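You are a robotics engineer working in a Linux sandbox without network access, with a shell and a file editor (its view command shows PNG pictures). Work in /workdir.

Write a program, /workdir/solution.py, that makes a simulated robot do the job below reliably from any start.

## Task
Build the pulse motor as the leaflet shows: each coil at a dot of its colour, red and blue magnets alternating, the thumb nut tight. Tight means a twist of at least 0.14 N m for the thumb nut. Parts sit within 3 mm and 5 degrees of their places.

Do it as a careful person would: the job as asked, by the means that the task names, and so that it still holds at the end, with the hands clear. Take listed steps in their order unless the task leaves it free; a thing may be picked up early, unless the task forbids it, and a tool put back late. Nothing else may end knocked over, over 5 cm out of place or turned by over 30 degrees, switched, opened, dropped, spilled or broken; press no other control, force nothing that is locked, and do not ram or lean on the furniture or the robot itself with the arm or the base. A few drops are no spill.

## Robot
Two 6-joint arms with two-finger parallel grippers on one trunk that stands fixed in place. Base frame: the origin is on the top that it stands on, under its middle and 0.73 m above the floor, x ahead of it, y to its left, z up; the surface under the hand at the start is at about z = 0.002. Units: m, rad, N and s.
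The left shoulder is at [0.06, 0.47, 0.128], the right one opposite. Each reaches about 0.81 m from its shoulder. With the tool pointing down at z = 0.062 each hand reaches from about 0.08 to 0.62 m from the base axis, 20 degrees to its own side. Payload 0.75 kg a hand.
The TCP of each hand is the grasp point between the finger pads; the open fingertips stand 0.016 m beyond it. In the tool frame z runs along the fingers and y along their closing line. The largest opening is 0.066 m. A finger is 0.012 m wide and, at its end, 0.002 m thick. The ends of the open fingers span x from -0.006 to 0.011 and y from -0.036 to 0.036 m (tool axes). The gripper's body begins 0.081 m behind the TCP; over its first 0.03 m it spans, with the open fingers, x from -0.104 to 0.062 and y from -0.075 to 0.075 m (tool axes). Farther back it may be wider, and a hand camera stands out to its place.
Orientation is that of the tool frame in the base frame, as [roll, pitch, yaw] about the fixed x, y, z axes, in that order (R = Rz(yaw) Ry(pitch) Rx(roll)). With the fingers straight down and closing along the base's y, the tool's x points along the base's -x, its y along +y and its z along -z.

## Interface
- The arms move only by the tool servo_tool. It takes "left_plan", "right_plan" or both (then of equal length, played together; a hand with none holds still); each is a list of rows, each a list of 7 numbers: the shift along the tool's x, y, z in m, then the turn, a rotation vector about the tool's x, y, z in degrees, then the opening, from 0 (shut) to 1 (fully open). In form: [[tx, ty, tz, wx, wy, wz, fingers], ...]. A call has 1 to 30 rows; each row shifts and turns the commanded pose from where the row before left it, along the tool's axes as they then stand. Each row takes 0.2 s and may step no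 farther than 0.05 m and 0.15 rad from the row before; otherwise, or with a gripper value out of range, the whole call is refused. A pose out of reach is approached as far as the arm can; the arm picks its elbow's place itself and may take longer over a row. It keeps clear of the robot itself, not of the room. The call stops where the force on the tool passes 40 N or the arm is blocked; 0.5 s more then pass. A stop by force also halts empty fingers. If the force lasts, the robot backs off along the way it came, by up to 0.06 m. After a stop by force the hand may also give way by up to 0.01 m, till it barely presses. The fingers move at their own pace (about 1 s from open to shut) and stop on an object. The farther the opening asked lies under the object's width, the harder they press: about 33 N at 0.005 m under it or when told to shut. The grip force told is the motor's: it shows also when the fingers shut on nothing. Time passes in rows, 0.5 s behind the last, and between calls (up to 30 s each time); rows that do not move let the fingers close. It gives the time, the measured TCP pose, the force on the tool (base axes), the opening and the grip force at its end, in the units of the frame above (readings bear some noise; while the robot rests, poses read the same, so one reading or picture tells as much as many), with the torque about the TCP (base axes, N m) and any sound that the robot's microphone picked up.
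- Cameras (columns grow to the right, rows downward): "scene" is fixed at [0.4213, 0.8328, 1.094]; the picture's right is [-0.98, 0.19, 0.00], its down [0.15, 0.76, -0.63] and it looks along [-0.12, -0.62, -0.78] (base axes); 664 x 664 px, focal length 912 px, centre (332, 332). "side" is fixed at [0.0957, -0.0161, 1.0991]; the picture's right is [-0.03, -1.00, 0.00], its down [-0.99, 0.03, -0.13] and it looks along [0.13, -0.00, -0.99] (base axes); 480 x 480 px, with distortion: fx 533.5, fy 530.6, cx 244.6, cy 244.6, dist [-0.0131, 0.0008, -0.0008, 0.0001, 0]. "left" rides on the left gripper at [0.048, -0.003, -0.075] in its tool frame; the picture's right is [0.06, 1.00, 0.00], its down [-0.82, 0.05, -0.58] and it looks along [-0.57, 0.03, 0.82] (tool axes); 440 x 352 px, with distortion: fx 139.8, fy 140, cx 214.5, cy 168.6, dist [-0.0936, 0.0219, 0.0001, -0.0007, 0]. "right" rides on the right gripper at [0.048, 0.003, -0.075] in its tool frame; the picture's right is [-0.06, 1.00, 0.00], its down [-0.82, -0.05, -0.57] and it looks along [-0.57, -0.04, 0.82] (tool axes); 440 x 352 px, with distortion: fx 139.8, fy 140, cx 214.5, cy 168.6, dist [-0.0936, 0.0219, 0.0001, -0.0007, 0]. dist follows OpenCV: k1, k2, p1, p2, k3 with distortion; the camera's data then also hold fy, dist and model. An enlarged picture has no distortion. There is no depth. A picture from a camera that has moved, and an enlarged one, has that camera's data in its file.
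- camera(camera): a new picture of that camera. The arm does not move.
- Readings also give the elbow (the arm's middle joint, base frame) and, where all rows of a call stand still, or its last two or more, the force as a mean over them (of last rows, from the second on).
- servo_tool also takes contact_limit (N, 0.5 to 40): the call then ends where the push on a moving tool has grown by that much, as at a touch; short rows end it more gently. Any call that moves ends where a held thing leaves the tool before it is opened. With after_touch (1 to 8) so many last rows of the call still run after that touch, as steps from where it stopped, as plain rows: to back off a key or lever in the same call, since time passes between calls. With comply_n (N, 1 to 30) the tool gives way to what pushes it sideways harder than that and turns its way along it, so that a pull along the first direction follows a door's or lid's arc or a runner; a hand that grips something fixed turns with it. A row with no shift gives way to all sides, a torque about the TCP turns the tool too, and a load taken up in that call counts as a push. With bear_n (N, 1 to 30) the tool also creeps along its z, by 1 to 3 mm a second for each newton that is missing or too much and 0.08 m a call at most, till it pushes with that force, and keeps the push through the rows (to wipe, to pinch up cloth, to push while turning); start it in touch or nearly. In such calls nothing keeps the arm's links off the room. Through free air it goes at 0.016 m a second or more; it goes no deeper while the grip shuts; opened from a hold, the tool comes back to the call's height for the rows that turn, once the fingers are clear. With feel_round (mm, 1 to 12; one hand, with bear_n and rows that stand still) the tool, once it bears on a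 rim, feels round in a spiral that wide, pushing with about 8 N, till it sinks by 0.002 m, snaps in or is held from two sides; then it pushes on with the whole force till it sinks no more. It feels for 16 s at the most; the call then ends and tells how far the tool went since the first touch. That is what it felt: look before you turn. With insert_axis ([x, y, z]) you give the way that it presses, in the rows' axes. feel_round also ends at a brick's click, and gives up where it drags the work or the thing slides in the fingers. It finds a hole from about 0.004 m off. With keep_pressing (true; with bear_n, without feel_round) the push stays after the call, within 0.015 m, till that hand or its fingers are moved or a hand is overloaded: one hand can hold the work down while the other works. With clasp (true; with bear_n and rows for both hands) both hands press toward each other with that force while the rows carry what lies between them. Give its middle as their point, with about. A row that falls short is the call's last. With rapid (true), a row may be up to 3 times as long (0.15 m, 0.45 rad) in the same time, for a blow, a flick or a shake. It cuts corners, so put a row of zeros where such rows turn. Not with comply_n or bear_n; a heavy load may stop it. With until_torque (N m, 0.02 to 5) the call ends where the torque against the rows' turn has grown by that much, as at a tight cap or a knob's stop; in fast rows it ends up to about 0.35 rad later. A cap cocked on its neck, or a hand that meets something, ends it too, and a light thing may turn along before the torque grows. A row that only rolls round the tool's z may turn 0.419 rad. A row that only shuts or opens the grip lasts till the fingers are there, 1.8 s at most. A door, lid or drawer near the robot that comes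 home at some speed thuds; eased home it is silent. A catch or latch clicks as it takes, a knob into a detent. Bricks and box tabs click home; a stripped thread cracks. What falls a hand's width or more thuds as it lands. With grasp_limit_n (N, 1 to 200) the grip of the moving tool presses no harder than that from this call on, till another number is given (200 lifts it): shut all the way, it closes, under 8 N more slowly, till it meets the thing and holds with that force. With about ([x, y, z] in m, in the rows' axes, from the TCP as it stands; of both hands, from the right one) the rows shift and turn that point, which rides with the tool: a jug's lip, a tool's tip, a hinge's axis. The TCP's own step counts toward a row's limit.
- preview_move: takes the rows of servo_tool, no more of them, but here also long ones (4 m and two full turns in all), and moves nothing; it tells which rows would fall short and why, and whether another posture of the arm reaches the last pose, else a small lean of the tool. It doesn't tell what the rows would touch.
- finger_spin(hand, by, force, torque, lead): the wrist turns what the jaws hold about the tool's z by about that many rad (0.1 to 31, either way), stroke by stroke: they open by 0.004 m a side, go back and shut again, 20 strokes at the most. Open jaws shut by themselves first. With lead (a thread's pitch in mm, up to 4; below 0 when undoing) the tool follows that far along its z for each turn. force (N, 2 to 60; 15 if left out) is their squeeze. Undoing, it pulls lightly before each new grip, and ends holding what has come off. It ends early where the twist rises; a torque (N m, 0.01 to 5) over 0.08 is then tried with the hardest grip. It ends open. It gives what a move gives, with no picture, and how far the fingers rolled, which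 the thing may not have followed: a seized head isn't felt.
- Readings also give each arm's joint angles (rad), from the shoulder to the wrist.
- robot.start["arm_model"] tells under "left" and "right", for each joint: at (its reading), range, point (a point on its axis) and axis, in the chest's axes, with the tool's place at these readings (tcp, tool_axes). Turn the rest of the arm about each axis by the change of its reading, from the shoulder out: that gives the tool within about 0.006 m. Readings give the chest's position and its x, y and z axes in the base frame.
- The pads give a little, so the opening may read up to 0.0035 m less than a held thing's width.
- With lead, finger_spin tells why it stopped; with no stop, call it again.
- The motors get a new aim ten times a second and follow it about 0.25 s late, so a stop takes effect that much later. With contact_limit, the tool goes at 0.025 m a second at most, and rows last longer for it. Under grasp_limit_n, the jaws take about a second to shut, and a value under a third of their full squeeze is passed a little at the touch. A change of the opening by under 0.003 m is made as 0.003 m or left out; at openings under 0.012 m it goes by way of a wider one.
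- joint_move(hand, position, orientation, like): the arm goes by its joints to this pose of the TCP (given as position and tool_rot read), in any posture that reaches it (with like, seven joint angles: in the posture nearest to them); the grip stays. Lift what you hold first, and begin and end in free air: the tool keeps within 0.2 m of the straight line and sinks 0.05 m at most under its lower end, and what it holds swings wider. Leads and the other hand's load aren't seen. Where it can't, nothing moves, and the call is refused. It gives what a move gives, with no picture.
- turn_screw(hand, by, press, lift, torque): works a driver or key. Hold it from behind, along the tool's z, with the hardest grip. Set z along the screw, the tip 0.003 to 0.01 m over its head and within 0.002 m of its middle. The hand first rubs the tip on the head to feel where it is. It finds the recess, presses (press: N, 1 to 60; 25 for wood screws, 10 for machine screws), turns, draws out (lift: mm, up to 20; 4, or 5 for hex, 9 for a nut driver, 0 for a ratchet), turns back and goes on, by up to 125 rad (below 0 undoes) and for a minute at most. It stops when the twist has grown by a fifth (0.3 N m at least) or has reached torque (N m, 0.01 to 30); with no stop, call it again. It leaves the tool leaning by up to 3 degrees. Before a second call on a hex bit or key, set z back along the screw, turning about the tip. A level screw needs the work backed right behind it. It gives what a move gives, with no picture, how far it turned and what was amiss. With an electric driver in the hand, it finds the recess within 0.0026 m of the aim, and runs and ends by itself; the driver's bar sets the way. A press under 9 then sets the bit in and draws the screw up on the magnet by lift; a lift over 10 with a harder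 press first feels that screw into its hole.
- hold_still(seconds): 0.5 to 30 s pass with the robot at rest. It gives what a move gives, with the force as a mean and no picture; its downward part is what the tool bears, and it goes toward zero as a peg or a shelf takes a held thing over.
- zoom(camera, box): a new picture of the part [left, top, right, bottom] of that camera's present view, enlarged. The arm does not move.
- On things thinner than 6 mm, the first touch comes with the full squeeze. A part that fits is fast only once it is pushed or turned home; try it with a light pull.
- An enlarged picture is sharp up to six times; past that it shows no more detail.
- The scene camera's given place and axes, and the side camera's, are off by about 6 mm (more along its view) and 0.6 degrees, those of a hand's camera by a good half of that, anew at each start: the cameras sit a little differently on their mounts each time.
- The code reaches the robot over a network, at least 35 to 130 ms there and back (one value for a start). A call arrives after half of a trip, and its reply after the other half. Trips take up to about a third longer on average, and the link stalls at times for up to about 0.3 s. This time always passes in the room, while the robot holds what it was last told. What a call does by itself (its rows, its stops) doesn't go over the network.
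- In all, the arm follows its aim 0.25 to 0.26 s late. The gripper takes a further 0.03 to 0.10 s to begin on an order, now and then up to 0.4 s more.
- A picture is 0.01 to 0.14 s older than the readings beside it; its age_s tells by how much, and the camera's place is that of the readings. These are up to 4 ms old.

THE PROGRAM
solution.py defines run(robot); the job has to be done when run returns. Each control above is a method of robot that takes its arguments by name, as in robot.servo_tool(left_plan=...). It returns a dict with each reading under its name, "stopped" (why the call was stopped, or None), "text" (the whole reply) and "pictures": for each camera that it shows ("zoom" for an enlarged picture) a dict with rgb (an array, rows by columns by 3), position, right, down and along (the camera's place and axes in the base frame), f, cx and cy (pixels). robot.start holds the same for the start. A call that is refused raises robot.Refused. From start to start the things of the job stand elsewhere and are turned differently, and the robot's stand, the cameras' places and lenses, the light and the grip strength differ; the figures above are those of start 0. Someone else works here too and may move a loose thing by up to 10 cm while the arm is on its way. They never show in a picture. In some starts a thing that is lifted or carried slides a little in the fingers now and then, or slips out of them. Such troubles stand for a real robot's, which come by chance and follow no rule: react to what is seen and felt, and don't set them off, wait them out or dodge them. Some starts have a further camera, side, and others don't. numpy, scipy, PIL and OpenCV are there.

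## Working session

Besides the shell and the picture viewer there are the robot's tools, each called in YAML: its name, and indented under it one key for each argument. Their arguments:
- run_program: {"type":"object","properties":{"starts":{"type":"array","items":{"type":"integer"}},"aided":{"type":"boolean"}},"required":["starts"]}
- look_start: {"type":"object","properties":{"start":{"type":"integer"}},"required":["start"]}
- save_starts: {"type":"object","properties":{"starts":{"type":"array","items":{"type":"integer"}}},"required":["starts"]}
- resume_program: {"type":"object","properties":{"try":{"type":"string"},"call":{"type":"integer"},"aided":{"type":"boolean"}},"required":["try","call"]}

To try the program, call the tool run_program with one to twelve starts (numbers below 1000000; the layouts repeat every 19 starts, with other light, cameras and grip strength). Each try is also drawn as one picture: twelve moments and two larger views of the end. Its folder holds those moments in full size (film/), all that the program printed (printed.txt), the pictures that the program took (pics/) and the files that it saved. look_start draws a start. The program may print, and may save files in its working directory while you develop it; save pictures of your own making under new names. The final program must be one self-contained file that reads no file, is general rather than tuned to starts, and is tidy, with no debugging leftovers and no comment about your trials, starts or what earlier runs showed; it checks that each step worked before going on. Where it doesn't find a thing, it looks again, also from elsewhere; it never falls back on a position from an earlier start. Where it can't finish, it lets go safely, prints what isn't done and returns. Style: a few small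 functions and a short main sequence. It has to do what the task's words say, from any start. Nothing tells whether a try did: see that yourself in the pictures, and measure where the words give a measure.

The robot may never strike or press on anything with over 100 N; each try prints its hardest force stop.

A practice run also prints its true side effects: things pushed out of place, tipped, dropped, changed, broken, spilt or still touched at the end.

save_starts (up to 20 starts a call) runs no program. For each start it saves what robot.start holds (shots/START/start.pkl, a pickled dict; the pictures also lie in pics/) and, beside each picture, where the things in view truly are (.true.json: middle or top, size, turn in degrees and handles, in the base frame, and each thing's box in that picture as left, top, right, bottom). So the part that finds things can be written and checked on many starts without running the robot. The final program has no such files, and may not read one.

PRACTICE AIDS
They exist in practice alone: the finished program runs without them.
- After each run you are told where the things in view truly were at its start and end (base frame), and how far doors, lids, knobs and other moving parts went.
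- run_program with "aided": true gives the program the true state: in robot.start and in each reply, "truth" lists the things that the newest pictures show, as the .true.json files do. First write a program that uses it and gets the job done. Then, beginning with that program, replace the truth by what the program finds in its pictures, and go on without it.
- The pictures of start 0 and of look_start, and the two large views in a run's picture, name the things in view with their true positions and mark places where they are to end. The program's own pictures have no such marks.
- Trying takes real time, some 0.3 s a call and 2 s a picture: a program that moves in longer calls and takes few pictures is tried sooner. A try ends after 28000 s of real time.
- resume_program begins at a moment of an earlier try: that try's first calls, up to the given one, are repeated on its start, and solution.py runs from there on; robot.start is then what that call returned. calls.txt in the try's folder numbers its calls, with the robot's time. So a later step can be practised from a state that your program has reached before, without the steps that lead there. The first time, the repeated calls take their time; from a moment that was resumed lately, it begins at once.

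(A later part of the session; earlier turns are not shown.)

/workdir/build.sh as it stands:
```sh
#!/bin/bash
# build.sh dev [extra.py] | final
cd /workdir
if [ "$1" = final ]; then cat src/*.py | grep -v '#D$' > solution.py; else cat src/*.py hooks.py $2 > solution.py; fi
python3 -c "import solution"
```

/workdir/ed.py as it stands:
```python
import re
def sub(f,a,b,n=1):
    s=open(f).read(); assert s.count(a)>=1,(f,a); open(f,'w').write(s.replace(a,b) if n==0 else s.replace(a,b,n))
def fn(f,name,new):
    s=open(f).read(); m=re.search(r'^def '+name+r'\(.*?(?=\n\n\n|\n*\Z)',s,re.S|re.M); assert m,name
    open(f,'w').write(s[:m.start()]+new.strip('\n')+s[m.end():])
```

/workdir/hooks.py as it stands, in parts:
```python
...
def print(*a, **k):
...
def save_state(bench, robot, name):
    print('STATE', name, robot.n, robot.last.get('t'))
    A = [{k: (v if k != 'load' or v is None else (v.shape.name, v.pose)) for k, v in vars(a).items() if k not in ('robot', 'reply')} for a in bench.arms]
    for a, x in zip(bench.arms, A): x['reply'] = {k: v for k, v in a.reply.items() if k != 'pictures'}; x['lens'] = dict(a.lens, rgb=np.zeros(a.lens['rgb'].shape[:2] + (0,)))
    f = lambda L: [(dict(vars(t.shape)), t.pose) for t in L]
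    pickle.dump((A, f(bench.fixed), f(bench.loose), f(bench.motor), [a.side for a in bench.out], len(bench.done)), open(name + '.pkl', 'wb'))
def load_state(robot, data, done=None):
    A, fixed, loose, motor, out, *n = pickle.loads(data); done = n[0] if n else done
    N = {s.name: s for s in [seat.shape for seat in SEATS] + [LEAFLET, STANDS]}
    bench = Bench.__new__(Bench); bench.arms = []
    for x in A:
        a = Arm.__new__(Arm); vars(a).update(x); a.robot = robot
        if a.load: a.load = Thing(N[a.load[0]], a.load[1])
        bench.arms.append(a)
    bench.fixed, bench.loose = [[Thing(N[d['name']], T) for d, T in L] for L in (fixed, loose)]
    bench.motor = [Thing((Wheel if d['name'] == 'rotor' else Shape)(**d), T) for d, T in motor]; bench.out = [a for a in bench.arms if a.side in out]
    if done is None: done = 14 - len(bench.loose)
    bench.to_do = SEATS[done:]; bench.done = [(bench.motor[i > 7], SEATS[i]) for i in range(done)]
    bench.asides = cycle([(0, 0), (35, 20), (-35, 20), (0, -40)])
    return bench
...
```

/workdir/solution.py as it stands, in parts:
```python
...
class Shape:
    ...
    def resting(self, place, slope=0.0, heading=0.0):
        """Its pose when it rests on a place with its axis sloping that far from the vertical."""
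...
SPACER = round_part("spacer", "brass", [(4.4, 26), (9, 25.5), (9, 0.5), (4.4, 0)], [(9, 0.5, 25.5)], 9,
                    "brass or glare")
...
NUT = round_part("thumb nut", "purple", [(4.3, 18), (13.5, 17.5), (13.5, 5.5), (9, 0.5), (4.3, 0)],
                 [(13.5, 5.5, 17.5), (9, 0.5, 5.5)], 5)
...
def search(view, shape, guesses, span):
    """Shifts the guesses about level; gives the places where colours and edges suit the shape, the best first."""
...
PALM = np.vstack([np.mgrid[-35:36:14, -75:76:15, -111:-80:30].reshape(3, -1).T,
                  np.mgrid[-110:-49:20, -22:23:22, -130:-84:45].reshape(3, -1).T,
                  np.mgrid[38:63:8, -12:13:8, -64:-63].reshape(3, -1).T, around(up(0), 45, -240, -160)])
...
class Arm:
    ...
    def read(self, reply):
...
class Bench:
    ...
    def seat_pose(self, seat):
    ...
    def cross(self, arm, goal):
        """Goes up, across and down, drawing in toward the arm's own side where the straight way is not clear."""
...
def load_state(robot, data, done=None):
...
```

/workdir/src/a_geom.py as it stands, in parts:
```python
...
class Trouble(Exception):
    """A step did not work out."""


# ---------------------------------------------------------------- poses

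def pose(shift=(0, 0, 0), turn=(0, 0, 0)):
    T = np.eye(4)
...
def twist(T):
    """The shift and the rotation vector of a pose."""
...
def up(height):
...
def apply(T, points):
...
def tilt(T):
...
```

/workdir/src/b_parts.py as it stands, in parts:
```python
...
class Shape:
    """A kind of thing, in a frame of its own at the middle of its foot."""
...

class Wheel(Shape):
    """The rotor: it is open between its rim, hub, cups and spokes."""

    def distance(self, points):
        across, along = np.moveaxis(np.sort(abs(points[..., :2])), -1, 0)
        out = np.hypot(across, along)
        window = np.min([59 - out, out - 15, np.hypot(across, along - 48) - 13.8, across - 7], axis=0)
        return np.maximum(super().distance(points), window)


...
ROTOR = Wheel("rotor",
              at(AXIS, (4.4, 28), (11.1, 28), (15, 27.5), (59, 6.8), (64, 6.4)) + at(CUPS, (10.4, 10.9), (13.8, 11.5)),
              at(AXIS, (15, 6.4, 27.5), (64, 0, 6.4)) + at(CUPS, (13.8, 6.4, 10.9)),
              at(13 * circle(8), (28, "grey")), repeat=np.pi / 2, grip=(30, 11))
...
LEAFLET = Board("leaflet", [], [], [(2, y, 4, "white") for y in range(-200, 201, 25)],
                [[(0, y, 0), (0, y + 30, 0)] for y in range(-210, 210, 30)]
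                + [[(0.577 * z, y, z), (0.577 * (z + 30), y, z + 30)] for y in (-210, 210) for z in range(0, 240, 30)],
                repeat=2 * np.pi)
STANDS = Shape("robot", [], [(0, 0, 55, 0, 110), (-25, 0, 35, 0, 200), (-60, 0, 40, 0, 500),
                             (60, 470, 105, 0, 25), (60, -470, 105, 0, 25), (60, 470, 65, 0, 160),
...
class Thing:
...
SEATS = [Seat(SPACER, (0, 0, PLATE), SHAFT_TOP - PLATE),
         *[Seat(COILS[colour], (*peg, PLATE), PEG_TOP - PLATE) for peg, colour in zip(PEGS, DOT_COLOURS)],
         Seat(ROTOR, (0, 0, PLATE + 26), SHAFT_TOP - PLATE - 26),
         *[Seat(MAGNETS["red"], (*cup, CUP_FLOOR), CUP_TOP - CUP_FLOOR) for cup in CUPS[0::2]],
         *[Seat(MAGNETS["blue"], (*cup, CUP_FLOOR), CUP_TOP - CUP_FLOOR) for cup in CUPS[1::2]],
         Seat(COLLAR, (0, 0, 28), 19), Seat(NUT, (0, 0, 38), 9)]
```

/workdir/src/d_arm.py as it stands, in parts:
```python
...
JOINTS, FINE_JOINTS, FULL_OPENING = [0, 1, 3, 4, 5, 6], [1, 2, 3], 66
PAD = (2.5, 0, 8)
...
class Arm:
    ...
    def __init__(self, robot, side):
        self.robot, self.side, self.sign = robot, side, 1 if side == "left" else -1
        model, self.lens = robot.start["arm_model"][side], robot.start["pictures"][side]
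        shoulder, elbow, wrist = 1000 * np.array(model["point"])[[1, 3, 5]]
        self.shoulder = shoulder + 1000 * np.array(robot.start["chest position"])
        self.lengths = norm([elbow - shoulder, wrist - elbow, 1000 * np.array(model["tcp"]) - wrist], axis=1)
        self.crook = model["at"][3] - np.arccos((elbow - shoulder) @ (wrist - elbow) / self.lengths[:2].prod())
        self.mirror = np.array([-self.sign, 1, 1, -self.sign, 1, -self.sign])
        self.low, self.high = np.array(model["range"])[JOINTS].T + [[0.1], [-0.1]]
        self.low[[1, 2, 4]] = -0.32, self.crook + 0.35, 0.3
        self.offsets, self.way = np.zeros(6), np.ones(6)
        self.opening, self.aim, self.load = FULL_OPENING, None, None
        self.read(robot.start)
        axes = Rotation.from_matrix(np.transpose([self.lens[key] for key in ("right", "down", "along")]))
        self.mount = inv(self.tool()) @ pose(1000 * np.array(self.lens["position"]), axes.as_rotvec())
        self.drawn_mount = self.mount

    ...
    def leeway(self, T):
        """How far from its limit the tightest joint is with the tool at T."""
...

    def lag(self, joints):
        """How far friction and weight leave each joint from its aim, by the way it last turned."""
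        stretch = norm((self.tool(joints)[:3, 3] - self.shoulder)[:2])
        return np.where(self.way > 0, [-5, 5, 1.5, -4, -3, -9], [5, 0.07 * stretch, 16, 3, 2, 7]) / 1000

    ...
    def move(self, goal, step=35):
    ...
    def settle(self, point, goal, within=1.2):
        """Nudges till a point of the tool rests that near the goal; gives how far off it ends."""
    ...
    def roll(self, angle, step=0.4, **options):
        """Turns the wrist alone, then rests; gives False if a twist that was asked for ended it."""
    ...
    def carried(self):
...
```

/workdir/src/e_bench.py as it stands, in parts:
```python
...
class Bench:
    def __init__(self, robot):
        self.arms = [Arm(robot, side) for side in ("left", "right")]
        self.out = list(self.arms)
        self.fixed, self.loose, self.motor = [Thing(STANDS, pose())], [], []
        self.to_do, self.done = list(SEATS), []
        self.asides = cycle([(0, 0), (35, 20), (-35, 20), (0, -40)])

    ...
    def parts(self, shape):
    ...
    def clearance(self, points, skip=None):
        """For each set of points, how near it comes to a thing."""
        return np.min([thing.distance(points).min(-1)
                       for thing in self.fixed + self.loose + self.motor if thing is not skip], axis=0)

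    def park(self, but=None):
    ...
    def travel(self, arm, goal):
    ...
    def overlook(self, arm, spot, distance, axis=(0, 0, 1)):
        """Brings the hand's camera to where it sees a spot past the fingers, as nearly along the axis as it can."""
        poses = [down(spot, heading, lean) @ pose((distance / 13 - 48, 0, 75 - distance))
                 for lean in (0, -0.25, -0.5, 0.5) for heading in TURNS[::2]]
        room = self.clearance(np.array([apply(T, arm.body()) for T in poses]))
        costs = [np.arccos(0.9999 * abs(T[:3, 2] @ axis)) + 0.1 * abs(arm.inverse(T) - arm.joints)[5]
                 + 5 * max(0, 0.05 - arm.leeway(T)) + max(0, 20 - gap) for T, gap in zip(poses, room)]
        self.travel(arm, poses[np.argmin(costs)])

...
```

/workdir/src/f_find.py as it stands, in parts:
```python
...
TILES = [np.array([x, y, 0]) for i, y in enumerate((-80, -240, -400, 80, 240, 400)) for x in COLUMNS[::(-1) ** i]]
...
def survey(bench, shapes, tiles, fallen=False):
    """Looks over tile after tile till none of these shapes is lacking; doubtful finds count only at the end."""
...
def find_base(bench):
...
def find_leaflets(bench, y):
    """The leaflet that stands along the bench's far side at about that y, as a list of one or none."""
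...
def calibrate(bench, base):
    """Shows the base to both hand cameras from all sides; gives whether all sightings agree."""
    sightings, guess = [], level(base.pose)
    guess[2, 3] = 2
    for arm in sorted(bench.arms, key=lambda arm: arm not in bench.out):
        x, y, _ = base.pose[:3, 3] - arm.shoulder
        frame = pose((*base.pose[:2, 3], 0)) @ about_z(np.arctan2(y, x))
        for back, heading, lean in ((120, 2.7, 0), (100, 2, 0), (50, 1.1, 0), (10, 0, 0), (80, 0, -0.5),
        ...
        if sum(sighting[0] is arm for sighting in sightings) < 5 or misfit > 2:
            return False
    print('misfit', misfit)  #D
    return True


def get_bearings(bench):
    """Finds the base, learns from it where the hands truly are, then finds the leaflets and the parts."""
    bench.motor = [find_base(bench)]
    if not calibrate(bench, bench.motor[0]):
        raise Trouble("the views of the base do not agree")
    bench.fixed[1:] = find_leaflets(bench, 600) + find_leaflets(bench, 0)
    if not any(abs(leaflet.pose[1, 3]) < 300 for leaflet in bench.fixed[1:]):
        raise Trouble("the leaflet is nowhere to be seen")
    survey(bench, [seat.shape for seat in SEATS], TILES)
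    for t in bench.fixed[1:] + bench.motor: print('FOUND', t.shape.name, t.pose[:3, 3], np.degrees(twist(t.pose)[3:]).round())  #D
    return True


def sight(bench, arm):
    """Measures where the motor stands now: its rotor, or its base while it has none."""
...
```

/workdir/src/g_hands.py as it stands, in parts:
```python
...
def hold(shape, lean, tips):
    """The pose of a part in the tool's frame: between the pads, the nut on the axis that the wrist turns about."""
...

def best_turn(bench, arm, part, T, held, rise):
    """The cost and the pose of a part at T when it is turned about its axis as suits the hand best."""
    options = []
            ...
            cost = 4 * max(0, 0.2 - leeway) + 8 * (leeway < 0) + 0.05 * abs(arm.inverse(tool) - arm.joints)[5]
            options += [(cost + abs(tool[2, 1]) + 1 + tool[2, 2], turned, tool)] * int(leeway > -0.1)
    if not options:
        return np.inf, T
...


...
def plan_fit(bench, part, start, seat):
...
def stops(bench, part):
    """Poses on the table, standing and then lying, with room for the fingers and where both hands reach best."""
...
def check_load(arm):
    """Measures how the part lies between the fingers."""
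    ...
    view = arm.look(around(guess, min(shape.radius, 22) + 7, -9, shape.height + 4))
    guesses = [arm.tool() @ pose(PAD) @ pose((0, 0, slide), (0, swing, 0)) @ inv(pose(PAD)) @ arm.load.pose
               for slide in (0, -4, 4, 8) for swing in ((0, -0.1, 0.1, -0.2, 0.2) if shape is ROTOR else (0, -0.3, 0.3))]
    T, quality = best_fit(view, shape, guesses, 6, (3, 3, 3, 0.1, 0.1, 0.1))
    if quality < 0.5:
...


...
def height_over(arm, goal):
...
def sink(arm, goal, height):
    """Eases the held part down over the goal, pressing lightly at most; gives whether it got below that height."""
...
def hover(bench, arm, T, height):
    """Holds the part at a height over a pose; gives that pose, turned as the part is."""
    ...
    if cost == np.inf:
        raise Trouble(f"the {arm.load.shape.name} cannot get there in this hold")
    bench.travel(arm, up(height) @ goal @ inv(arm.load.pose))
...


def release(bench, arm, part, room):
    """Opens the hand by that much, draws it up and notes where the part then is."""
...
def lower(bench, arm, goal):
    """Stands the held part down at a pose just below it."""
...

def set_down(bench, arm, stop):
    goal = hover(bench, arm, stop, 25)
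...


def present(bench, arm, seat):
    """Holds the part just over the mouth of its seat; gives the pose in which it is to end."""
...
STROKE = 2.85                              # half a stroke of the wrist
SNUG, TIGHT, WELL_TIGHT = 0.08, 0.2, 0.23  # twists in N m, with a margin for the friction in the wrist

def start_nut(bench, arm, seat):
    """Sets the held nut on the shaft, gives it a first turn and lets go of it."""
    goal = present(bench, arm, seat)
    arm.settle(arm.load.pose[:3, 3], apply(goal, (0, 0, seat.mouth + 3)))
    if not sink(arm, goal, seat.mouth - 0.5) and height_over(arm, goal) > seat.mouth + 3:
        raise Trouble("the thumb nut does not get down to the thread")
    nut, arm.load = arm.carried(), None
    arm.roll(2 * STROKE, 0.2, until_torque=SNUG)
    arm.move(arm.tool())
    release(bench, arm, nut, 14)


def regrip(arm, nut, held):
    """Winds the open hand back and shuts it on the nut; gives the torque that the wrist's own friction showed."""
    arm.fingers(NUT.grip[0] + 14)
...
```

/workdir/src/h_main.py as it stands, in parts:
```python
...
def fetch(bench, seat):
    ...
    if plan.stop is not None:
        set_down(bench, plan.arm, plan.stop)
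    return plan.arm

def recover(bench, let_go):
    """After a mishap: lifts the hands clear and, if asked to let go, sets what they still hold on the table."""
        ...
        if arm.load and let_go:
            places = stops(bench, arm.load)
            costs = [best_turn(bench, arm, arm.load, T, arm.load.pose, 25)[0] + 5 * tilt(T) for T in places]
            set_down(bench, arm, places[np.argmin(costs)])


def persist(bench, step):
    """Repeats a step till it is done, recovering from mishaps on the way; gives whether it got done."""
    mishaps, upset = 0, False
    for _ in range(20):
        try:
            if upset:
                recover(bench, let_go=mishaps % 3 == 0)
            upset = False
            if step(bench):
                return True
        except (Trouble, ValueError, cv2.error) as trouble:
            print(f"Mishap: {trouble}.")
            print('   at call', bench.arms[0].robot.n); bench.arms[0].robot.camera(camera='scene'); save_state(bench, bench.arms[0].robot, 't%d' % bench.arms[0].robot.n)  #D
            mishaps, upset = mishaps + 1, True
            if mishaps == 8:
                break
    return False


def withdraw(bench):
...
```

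```bash
cd /workdir && grep -h "FOUND leaflet" runs/029_*/log.txt runs/027_*/log.txt | awk '{print}' | sort | head -60; for d in runs/029_* runs/027_*; do echo $d $(awk '/^thumb nut cost/{f=1} f&&/  load/{print}' $d/log.txt | tr -s ' ' | tr '\n' ';'); done
```

```text
FOUND leaflet [465.92 663.46   4.64] [ 0. -1.  0.]
FOUND leaflet [470.57  10.82   4.39] [ 0. -0.  0.]
FOUND leaflet [470.93 621.19   2.37] [ 0. -1.  0.]
FOUND leaflet [471.7  620.13   2.08] [ 0. -2.  0.]
FOUND leaflet [473.98 610.76   4.08] [ 0. -0. -0.]
FOUND leaflet [476.02 612.14   5.49] [ 0. -1.  0.]
FOUND leaflet [478.17 -40.44   5.28] [ 0. -2.  0.]
FOUND leaflet [478.77 656.41   3.75] [ 0. -1.  0.]
FOUND leaflet [479.36 -28.45   4.6 ] [ 0. -1.  1.]
FOUND leaflet [479.53 607.38   4.75] [ 0. -1. -0.]
FOUND leaflet [485.53 -53.69   4.8 ] [ 0. -1.  0.]
FOUND leaflet [487.92 -30.9    3.87] [ 0. -0.  0.]
FOUND leaflet [497.84 -56.09   5.04] [ 0. -2.  0.]
FOUND leaflet [499.5  -56.55   5.07] [ 0. -1.  1.]
FOUND leaflet [514.2    2.78   2.73] [ 0. -0.  1.]
FOUND leaflet [516.74   4.46   3.41] [ 0. -1.  0.]
FOUND leaflet [518.33   5.41   4.39] [ 0. -2. -0.]
FOUND leaflet [519.39 661.82   3.29] [ 0. -0.  0.]
FOUND leaflet [521.65 659.06   3.28] [ 0. -1. -1.]
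FOUND leaflet [521.8    5.24   3.65] [ 0. -1. -1.]
FOUND leaflet [522.07  -2.14   3.88] [ 0. -1. -1.]
FOUND leaflet [522.11 664.63   4.48] [ 0. -1.  1.]
FOUND leaflet [523.18 657.97   3.74] [ 0. -1. -0.]
FOUND leaflet [524.19 608.32   3.54] [ 0. -1.  0.]
FOUND leaflet [525.3  657.28   4.18] [ 0. -1. -0.]
FOUND leaflet [525.51 658.04   4.14] [ 0. -1. -1.]
FOUND leaflet [526.29  11.1    3.89] [ 0. -1. -0.]
FOUND leaflet [527.26   9.18   4.28] [ 0. -1. -1.]
FOUND leaflet [527.27 659.42   3.21] [ 0. -0.  0.]
FOUND leaflet [527.64  -1.84   4.59] [ 0. -1.  1.]
FOUND leaflet [529.84  14.58   4.8 ] [ 0. -1.  1.]
FOUND leaflet [529.97 658.99   2.84] [ 0. -0. -0.]
FOUND leaflet [530.56 656.37   3.2 ] [ 0. -1.  0.]
FOUND leaflet [530.6  -57.34   3.37] [ 0. -1. -2.]
FOUND leaflet [531.02 656.23   2.5 ] [ 0. -0. -0.]
FOUND leaflet [531.11 -10.58   3.97] [ 0. -1. -1.]
FOUND leaflet [531.17 652.28   2.25] [ 0. -0. -0.]
FOUND leaflet [531.82 661.16   2.94] [ 0. -1.  0.]
FOUND leaflet [532.58 656.75   3.67] [ 0. -1. -0.]
FOUND leaflet [533.27  -4.15   3.52] [ 0. -1. -2.]
FOUND leaflet [533.94 -50.31   3.97] [ 0. -1.  1.]
FOUND leaflet [534.03 -27.65   3.88] [ 0. -1.  1.]
runs/029_start2006 load [ 1.28 0.27 -1.28 0.81 0.54 0.02] 26.4; load [ 0.06 0.02 -0.09 -0.01 -0.12 0. ] 26.4; load [-0.61 -0.06 -1.6 -0.13 -0.66 -0. ] 25.7; load [ 0.03 0.02 0.05 -0.09 -0. -0. ] 25.7;
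runs/029_start51 load [ 0.15 -0.4 -0.97 0.26 -0.3 -0.01] 26.4; load [-0.08 -0.01 0.24 0.06 -0.04 0. ] 26.4; load [-0.18 -0.22 0.51 -0.77 -0.49 -0.02] 26.4; load [ 0.04 0.02 0.05 -0.16 0.19 0.01] 26.4;
runs/029_start53 load [-1.05 0.06 0.9 0.19 -0.34 -0. ] 26.1; load [-0.03 0.04 0.1 0.04 0.01 0. ] 26.1;
runs/029_start57 load [-1.21 -0.38 0.85 0.29 0.03 0. ] 25.7; load [ 0.01 -0. 0.02 0.03 0.07 0. ] 25.7; load [ 0.66 0.23 0.5 0.3 -0.19 -0. ] 25.5; load [ 0.1 0.07 -0.22 -0.34 0.17 0.01] 25.5;
runs/029_start58 load [ 0.12 0.13 -0.57 0.56 -0.09 0.01] 26.2; load [-0.08 -0.01 0.31 -0.09 0.04 -0. ] 26.2; load [ 0.13 -0.01 -0.29 0.35 -0.33 -0.01] 26.2; load [ 0.12 0.01 -0.14 -0.05 0.37 -0.02] 26.2;
runs/029_start59 load [-1.93 -0.32 -0.74 -0.48 -1.06 -0.06] 26.1; load [ 0.02 0.03 -0.03 -0.15 0.01 -0.01] 26.1; load [-0.48 -0.13 0.46 1.75 -1.11 0.1 ] 26.1; load [ 0.17 -0.02 -0.19 -0.01 0.35 0.01] 26.1;
runs/029_start60 load [-0.01 -0.33 1.8 0.13 -0.07 -0. ] 26.2; load [ 0.04 0.05 -0.06 0.04 0.48 0. ] 26.2;
runs/029_start61 load [ 1.51 -0.31 -1.45 0.02 2.27 -0.03] 26.0; load [-1.36 0.01 2.36 -0.16 -0.78 0.22] 26.0; load [-0.78 -0.08 0.71 0.31 4.69 0.07] 26.0;
runs/029_start62 load [-0.29 -0.3 0.43 -0.22 0.15 0.01] 25.9; load [-0.11 0.02 0.1 0.47 -0.15 -0.02] 25.9;
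runs/029_start63
runs/029_start64 load [ 0.33 -0.07 0.15 0.48 0.01 0.01] 26.0; load [ 0.02 0.02 -0.09 -0.32 0.4 0.01] 26.0;
runs/029_start65 load [-0.6 -0.23 -0.54 0.34 -0.13 0.01] 26.2; load [ 0.01 0.03 -0.09 0.02 -0. 0. ] 26.2;
runs/027_start35 load [ 2.04 -0.13 2.98 0.07 0.11 0. ] 26.0; load [-0.01 0.01 0.02 -0.01 -0.03 0. ] 26.0; load [ 0.04 0.02 0.33 -0.11 -0.37 0.02] 26.0; load [ 0.01 0. -0.02 -0.08 0.21 0.01] 26.0;
runs/027_start37 load [ 0.27 0.02 0.07 -0.02 -0.07 0. ] 26.2; load [-0.12 -0.02 0.07 0.04 0.3 0.01] 26.2;
runs/027_start43 load [ 1.08 -0.1 -0.19 0.99 0.09 0.05] 26.0; load [-0.07 -0.02 0.06 -0.02 0.03 0.01] 26.0;
runs/027_start48 load [-0.76 0.02 -0.76 -0.23 -0.29 -0.01] 25.9; load [-0.09 -0.03 0.09 0.11 0.15 0. ] 25.9;
runs/027_start49 load [-0.42 0.19 -0.15 0.59 -0.24 0.01] 26.2; load [ 0.15 0.01 2.34 -0.49 1. -0.03] 26.0; load [-0.94 -0.16 0.99 -0.27 -0.28 0. ] 26.0; load [ 0.16 0.02 -0.26 -0.37 0.18 0.02] 26.0;
runs/027_start50 load [ 0.15 -0. 1.31 -0.04 0.23 0.01] 25.9; load [-0.12 -0. 0.22 -0.01 -0.2 -0.01] 25.9;
runs/027_start51
runs/027_start52 load [-1.25 -0.24 -0.81 0.45 -1.14 0.03] 25.8; load [ 0.02 -0.01 -0.03 0.04 0.05 0. ] 25.8; load [ 0.02 -0.04 0.55 0.48 -0.72 -0.05] 25.8; load [ 0.1 0.01 -0.19 0.02 0.23 -0. ] 25.8;
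runs/027_start53
runs/027_start55 load [ 0. -0.29 1.08 -0.35 -0.88 0.06] 26.0; load [-0.04 0.01 0.23 -0.05 0.3 0.01] 26.0; load [ 0.24 -0. 1.49 0.06 -0.68 0.02] 26.0; load [-0.23 0. 1.52 0.09 0.4 -0.02] 26.0;
```

```bash
cd /workdir && cat > /tmp/e1.py <<'EOF'
import sys; sys.path.insert(0,'/workdir')
from ed import *
A,B,C,D,E,F,G,H = ['src/'+n+'.py' for n in 'a_geom b_parts c_vision d_arm e_bench f_find g_hands h_main'.split()]
sub(A, '''    """A step did not work out."""
''', '''    """A step did not work out."""


class BadHold(Trouble):
    """A part has to be set down and taken anew."""
''')
sub(B, '''class Wheel(Shape):''', '''class Walls(Shape):
    """The room's corner, with one wall ahead and one to the right."""

    def distance(self, points):
        return np.minimum(-points[..., 0], points[..., 1])


class Wheel(Shape):''')
sub(B, '''STANDS = Shape(''', '''WALLS, WALL_BEHIND_LEAFLET = Walls("walls", [], [], []), 195
STANDS = Shape(''')
sub(E, '''        self.fixed, self.loose, self.motor = [Thing(STANDS, pose())], [], []
''', '''        self.stands, self.walls = Thing(STANDS, pose()), Thing(WALLS, pose((665, -590, 0)))
        self.leaflets, self.loose, self.motor = [], [], []
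''')
sub(E, '''        return np.min([thing.distance(points).min(-1)
                       for thing in self.fixed + self.loose + self.motor if thing is not skip], axis=0)
''', '''        things = [self.stands, self.walls, *self.leaflets, *self.loose, *self.motor]
        return np.min([thing.distance(points).min(-1) for thing in things if thing is not skip], axis=0)
''')
fn(F, 'get_bearings', '''
def get_bearings(bench):
    """Finds the base, learns from it where the hands truly are, then finds the leaflets and the parts."""
    bench.motor = [find_base(bench)]
    if not calibrate(bench, bench.motor[0]):
        raise Trouble("the views of the base do not agree")
    others, ours = find_leaflets(bench, 600), find_leaflets(bench, 0)
    if not ours:
        raise Trouble("the leaflet is nowhere to be seen")
    bench.leaflets, bench.walls.pose[0, 3] = ours + others, ours[0].pose[0, 3] + WALL_BEHIND_LEAFLET
    survey(bench, [seat.shape for seat in SEATS], TILES)
    for t in bench.leaflets + bench.motor: print('FOUND', t.shape.name, t.pose[:3, 3], np.degrees(twist(t.pose)[3:]).round())  #D
    return True
''')
# bumps
sub(D, '''        self.opening, self.aim, self.load = FULL_OPENING, None, None
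''', '''        self.opening, self.aim, self.load, self.bumps = FULL_OPENING, None, None, []
''')
sub(D, '''                    return False
                raise Trouble(f"the {self.side} arm stopped''', '''                    return False
                self.bumps.append(self.tool())
                raise Trouble(f"the {self.side} arm stopped''')
sub(D, '''    def lag(self, joints):''', '''    def bumps_near(self, T):
        """How often the arm has been stopped with the tool at about that pose."""
        return sum(norm(twist(inv(bump) @ T) / (80, 80, 200, 0.8, 0.8, 0.8)) < 1 for bump in self.bumps)

    def lag(self, joints):''')
sub(G, '''            options += [(cost + abs(tool[2, 1]) + 1 + tool[2, 2], turned, tool)] * int(leeway > -0.1)
''', '''            cost += abs(tool[2, 1]) + 1 + tool[2, 2] + 3 * arm.bumps_near(tool)
            options += [(cost, turned, tool)] * int(leeway > -0.1)
''')
sub(E, '''                 + 5 * max(0, 0.05 - arm.leeway(T)) + max(0, 20 - gap) for T, gap in zip(poses, room)]
''', '''                 + 5 * max(0, 0.05 - arm.leeway(T)) + max(0, 20 - gap) + arm.bumps_near(T)
                 for T, gap in zip(poses, room)]
''')
# holds
sub(G, '''def best_turn(bench''', '''def slipped(held, swing, slide=0):
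    """A hold after the part has swung between the pads and slid toward their tips."""
    return pose(PAD) @ pose((0, 0, slide), (0, swing, 0)) @ inv(pose(PAD)) @ held


def best_turn(bench''')
sub(G, '''    guesses = [arm.tool() @ pose(PAD) @ pose((0, 0, slide), (0, swing, 0)) @ inv(pose(PAD)) @ arm.load.pose
               for slide in (0, -4, 4, 8) for swing in ((0, -0.1, 0.1, -0.2, 0.2) if shape is ROTOR else (0, -0.3, 0.3))]
''', '''    swings = (0, -0.1, 0.1, -0.2, 0.2) if shape is ROTOR else (0, -0.3, 0.3)
    guesses = [arm.tool() @ slipped(arm.load.pose, swing, slide) for slide in (0, -4, 4, 8) for swing in swings]
''')
sub(G, '''        raise Trouble(f"the {arm.load.shape.name} cannot get there in this hold")''', '''        raise BadHold(f"the {arm.load.shape.name} cannot get to its seat in this hold")''')
fn(G, 'set_down', '''
def set_down(bench, arm, places):
    """Sets the held part on the table in the handiest of these poses, askew if its hold allows no better."""
    part, body = arm.load, arm.body()
    for held in [slipped(part.pose, swing) for swing in (0, 0.1, -0.1, 0.25, -0.25)] + [hold(part.shape, 0, 4)]:
        options = [best_turn(bench, arm, part, T, held, 25) for T in places]
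        cost, goal = min(options, key=lambda option: option[0] + 5 * tilt(option[1]))
        if cost < np.inf:
            tool = goal @ inv(held)
            tool = up(1 - apply(tool, body)[:, 2].min()) @ tool
            goal = tool @ part.pose
            bench.travel(arm, up(25) @ tool)
            with suppress(Trouble):
                check_load(arm)
            return lower(bench, arm, goal)
    raise BadHold(f"the {part.shape.name} cannot be set down there")
''')
fn(G, 'start_nut', '''
def start_nut(bench, arm, seat):
    """Sets the held nut on the shaft, gives it a first turn and lets go of it."""
    if tilt(arm.load.pose) < np.pi - 0.15:
        raise BadHold("the thumb nut lies askew in the fingers")
    goal = present(bench, arm, seat)
    arm.settle(arm.load.pose[:3, 3], apply(goal, (0, 0, seat.mouth + 3)))
    if not sink(arm, goal, seat.mouth - 0.5) and height_over(arm, goal) > seat.mouth + 3:
        raise Trouble("the thumb nut does not get down to the thread")
    nut, arm.load = arm.carried(), None
    arm.roll(2 * STROKE, 0.2, until_torque=SNUG)
    arm.move(arm.tool())
    release(bench, arm, nut, 14)
''')
sub(H, 'set_down(bench, plan.arm, plan.stop)', 'set_down(bench, plan.arm, [plan.stop])')
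sub(H, '''            places = stops(bench, arm.load)
            costs = [best_turn(bench, arm, arm.load, T, arm.load.pose, 25)[0] + 5 * tilt(T) for T in places]
            set_down(bench, arm, places[np.argmin(costs)])
''', '''            set_down(bench, arm, stops(bench, arm.load))
''')
fn(H, 'persist', '''
def persist(bench, step):
    """Repeats a step till it is done, recovering from mishaps on the way; gives whether it got done."""
    mishaps, upset = 0, None
    for _ in range(20):
        try:
            if upset:
                recover(bench, let_go=mishaps % 3 == 0 or isinstance(upset, BadHold))
            upset = None
            if step(bench):
                return True
        except (Trouble, ValueError, cv2.error) as trouble:
            print(f"Mishap: {trouble}.")
            print('   at call', bench.arms[0].robot.n); bench.arms[0].robot.camera(camera='scene'); save_state(bench, bench.arms[0].robot, 't%d' % bench.arms[0].robot.n)  #D
            mishaps, upset = mishaps + 1, trouble
            if mishaps == 8:
                break
    return False
''')
sub('hooks.py', "f(bench.fixed)", "f([bench.stands, bench.walls, *bench.leaflets])")
sub('hooks.py', "[LEAFLET, STANDS]}", "[LEAFLET, STANDS, WALLS]}")
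sub('hooks.py', "    bench.fixed, bench.loose = [[Thing(N[d['name']], T) for d, T in L] for L in (fixed, loose)]\n",
 """    fixed, bench.loose = [[Thing(N[d['name']], T) for d, T in L] for L in (fixed, loose)]
    bench.stands, bench.leaflets = fixed[0], [t for t in fixed if t.shape is LEAFLET]
    bench.walls = Thing(WALLS, pose((min([t.pose[0, 3] + 195 for t in bench.leaflets if t.pose[1, 3] < 300], default=665), -590, 0)))
    for a in bench.arms: vars(a).setdefault('bumps', [])
""")
EOF
python3 /tmp/e1.py && grep -n "fixed\b" src/*.py; grep -n "hover" src/*.py; ./build.sh dev
```

```text
src/g_hands.py:163:def hover(bench, arm, T, height):
src/g_hands.py:227:    goal, host = hover(bench, arm, bench.seat_pose(seat), seat.mouth + 14), bench.motor[-1]
```

```bash
cd /workdir && cat > /tmp/e2.py <<'EOF'
import sys,re; sys.path.insert(0,'/workdir')
from ed import *
G='src/g_hands.py'
s=open(G).read()
m=re.search(r'^def hover\(.*?\n\n\n',s,re.S|re.M); s=s[:m.start()]+s[m.end():]; open(G,'w').write(s)
sub(G,'''    goal, host = hover(bench, arm, bench.seat_pose(seat), seat.mouth + 14), bench.motor[-1]
''','''    host, height = bench.motor[-1], seat.mouth + 14
    cost, goal = best_turn(bench, arm, arm.load, bench.seat_pose(seat), arm.load.pose, height)
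    if cost == np.inf:
        raise BadHold(f"the {seat.shape.name} cannot get to its seat in this hold")
    bench.travel(arm, up(height) @ goal @ inv(arm.load.pose))
''')
EOF
python3 /tmp/e2.py && ./build.sh dev && cat > t_h.py <<'EOF'
import solution
from solution import *
import builtins; P = builtins.print
solution.check_load = lambda arm: None
solution.lower = lambda bench, arm, goal: P('lower', goal[:3, 3], 'tilt %.2f' % tilt(goal), 'low %.1f' % Thing(arm.load.shape, goal).low, 'palm %.1f' % apply(goal @ inv(arm.load.pose), PALM)[:, 2].min(), 'leeway %.2f' % arm.leeway(goal @ inv(arm.load.pose)))
for f, stop in (('t465', pose((180, 0, 1))), ('t521', NUT.resting((210, 0, 1), np.pi / 2, np.pi / 3))):
    b = load_state(None, open(f'runs/029_start61/{f}.pkl','rb').read())
    b.travel = lambda arm, T: None
    arm = [a for a in b.arms if a.load][0]
    t = time.time(); set_down(b, arm, [stop]); P(time.time() - t)
    t = time.time(); set_down(b, arm, stops(b, arm.load)); P(time.time() - t)
    arm.load.pose = pose(PAD, (0.6, 0, 0)) @ inv(pose(PAD)) @ arm.load.pose
    t = time.time(); set_down(b, arm, stops(b, arm.load)); P(time.time() - t)
b = load_state(None, open(f'runs/029_start63/t127.pkl','rb').read()); arm = b.arms[0]
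P(b.walls.pose[:3, 3])
part = b.parts(SPACER)[0]; plan = plan_fit(b, part, part.pose, b.to_do[0]); P(plan.cost, plan.arm.side)
held = plan.held @ inv(best_turn(b, arm, part, part.pose, plan.held, 35)[1]) @ part.pose
arm.play = lambda path: [P(i, arm.tool(j)[:3, 3], max(apply(arm.tool(j), arm.body()).round().tolist())) for i, j in enumerate(path)]
b.cross(arm, up(29) @ part.pose @ inv(held))
EOF
python3 t_h.py
```

```text
lower [180.6    1.04   2.35] tilt 0.10 low 1.0 palm 18.1 leeway 0.45
0.056816816329956055
lower [214.38  37.58  14.5 ] tilt 1.57 low 1.0 palm 22.7 leeway 0.23
0.43991827964782715
lower [214.38  37.58  14.38] tilt 1.57 low 1.0 palm 35.9 leeway 0.39
0.4450962543487549
lower [205.61  -7.71  16.11] tilt 1.67 low 1.0 palm 18.0 leeway 0.11
0.010090351104736328
lower [154.44  22.32  16.06] tilt 1.67 low 1.0 palm 19.9 leeway 0.40
0.501816987991333
lower [154.38  22.42  14.45] tilt 1.57 low 1.0 palm 15.8 leeway 0.47
0.31752705574035645
[ 682.92 -590.      0.  ]
1.8800591326032832 left
0 [619.32 300.06 139.17] [693.0, 326.0, 257.0]
1 [619.32 300.06 139.17] [693.0, 326.0, 257.0]
2 [598.36 295.85 139.17] [672.0, 322.0, 257.0]
3 [577.4  291.65 139.17] [651.0, 318.0, 257.0]
4 [556.44 287.45 139.17] [630.0, 313.0, 257.0]
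5 [535.48 283.24 139.17] [609.0, 309.0, 257.0]
6 [514.52 279.04 139.17] [588.0, 305.0, 257.0]
7 [514.52 279.04 139.17] [588.0, 305.0, 257.0]
8 [513.91 278.99 139.05] [592.0, 291.0, 256.0]
9 [513.29 278.95 138.94] [594.0, 278.0, 254.0]
10 [512.67 278.9  138.82] [595.0, 264.0, 252.0]
11 [512.05 278.86 138.7 ] [594.0, 250.0, 250.0]
12 [511.44 278.81 138.59] [594.0, 280.0, 252.0]
13 [510.82 278.76 138.47] [595.0, 266.0, 250.0]
14 [510.2  278.72 138.36] [594.0, 252.0, 248.0]
15 [509.58 278.67 138.24] [592.0, 239.0, 245.0]
16 [508.96 278.63 138.12] [588.0, 225.0, 242.0]
17 [508.35 278.58 138.01] [583.0, 213.0, 238.0]
18 [507.73 278.53 137.89] [576.0, 201.0, 234.0]
19 [507.11 278.49 137.77] [567.0, 283.0, 237.0]
20 [506.49 278.44 137.66] [568.0, 272.0, 235.0]
21 [505.88 278.4  137.54] [568.0, 262.0, 234.0]
22 [505.26 278.35 137.42] [567.0, 252.0, 232.0]
23 [504.64 278.3  137.31] [565.0, 242.0, 229.0]
24 [504.02 278.26 137.19] [561.0, 302.0, 235.0]
25 [503.4  278.21 137.07] [565.0, 292.0, 234.0]
26 [502.79 278.17 136.96] [567.0, 282.0, 233.0]
27 [502.17 278.12 136.84] [569.0, 272.0, 231.0]
28 [501.55 278.07 136.73] [569.0, 262.0, 230.0]
29 [500.93 278.03 136.61] [568.0, 252.0, 227.0]
30 [500.31 277.98 136.49] [565.0, 242.0, 225.0]
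31 [499.7  277.94 136.38] [562.0, 232.0, 223.0]
32 [499.7  277.94 136.38] [562.0, 232.0, 223.0]
33 [519.39 282.04 136.38] [582.0, 236.0, 223.0]
34 [539.07 286.15 136.38] [601.0, 240.0, 223.0]
35 [558.76 290.26 136.38] [621.0, 245.0, 223.0]
36 [578.45 294.37 136.38] [641.0, 249.0, 223.0]
37 [598.14 298.48 136.38] [660.0, 253.0, 223.0]
38 [598.14 298.48 136.38] [660.0, 253.0, 223.0]
39 [598.14 298.48 108.66] [660.0, 253.0, 195.0]
40 [598.14 298.48  80.94] [660.0, 253.0, 167.0]
41 [598.14 298.48  53.23] [660.0, 253.0, 140.0]
42 [598.14 298.48  53.23] [660.0, 253.0, 140.0]
```

```bash
cd /workdir && cat > /tmp/e3.py <<'EOF'
import sys,re; sys.path.insert(0,'/workdir')
from ed import *
G='src/g_hands.py'
fn(G,'set_down','''
def set_down(bench, arm, places):
    """Sets the held part on the table in the handiest of these poses, askew if its hold allows no better."""
    part, options = arm.load, []
    for held in [slipped(part.pose, swing) for swing in (0, 0.1, -0.1, 0.25, -0.25)] + [hold(part.shape, 0, 4)]:
        for T in places:
            cost, goal = best_turn(bench, arm, part, T, held, 25)
            options.append((cost + 5 * tilt(T) + 25 * tilt(inv(held) @ part.pose), goal @ inv(held)))
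    cost, tool = min(options, key=lambda option: option[0])
    if cost == np.inf:
        raise BadHold(f"the {part.shape.name} cannot be set down there")
    goal = up(1 - apply(tool, arm.body())[:, 2].min()) @ tool @ part.pose
    bench.travel(arm, up(25) @ goal @ inv(part.pose))
    with suppress(Trouble):
        check_load(arm)
    lower(bench, arm, goal)
''')
EOF
python3 /tmp/e3.py && ./build.sh dev && python3 t_h.py | head -14; cp -r src keep/src030
```

```text
lower [180.6    1.04   2.35] tilt 0.10 low 1.0 palm 18.1 leeway 0.45
0.15685820579528809
lower [150.41 -88.87   2.35] tilt 0.10 low 1.0 palm 18.1 leeway 0.22
5.793566703796387
lower [214.38  37.58  14.38] tilt 1.57 low 1.0 palm 35.9 leeway 0.39
3.4788994789123535
lower [205.61  -7.71  16.11] tilt 1.67 low 1.0 palm 18.0 leeway 0.11
0.01674342155456543
lower [154.44  22.32  16.06] tilt 1.67 low 1.0 palm 19.9 leeway 0.40
2.664185047149658
lower [154.38  22.42  14.45] tilt 1.57 low 1.0 palm 15.8 leeway 0.47
3.0940001010894775
[ 682.92 -590.      0.  ]
1.8800591326032832 left
```

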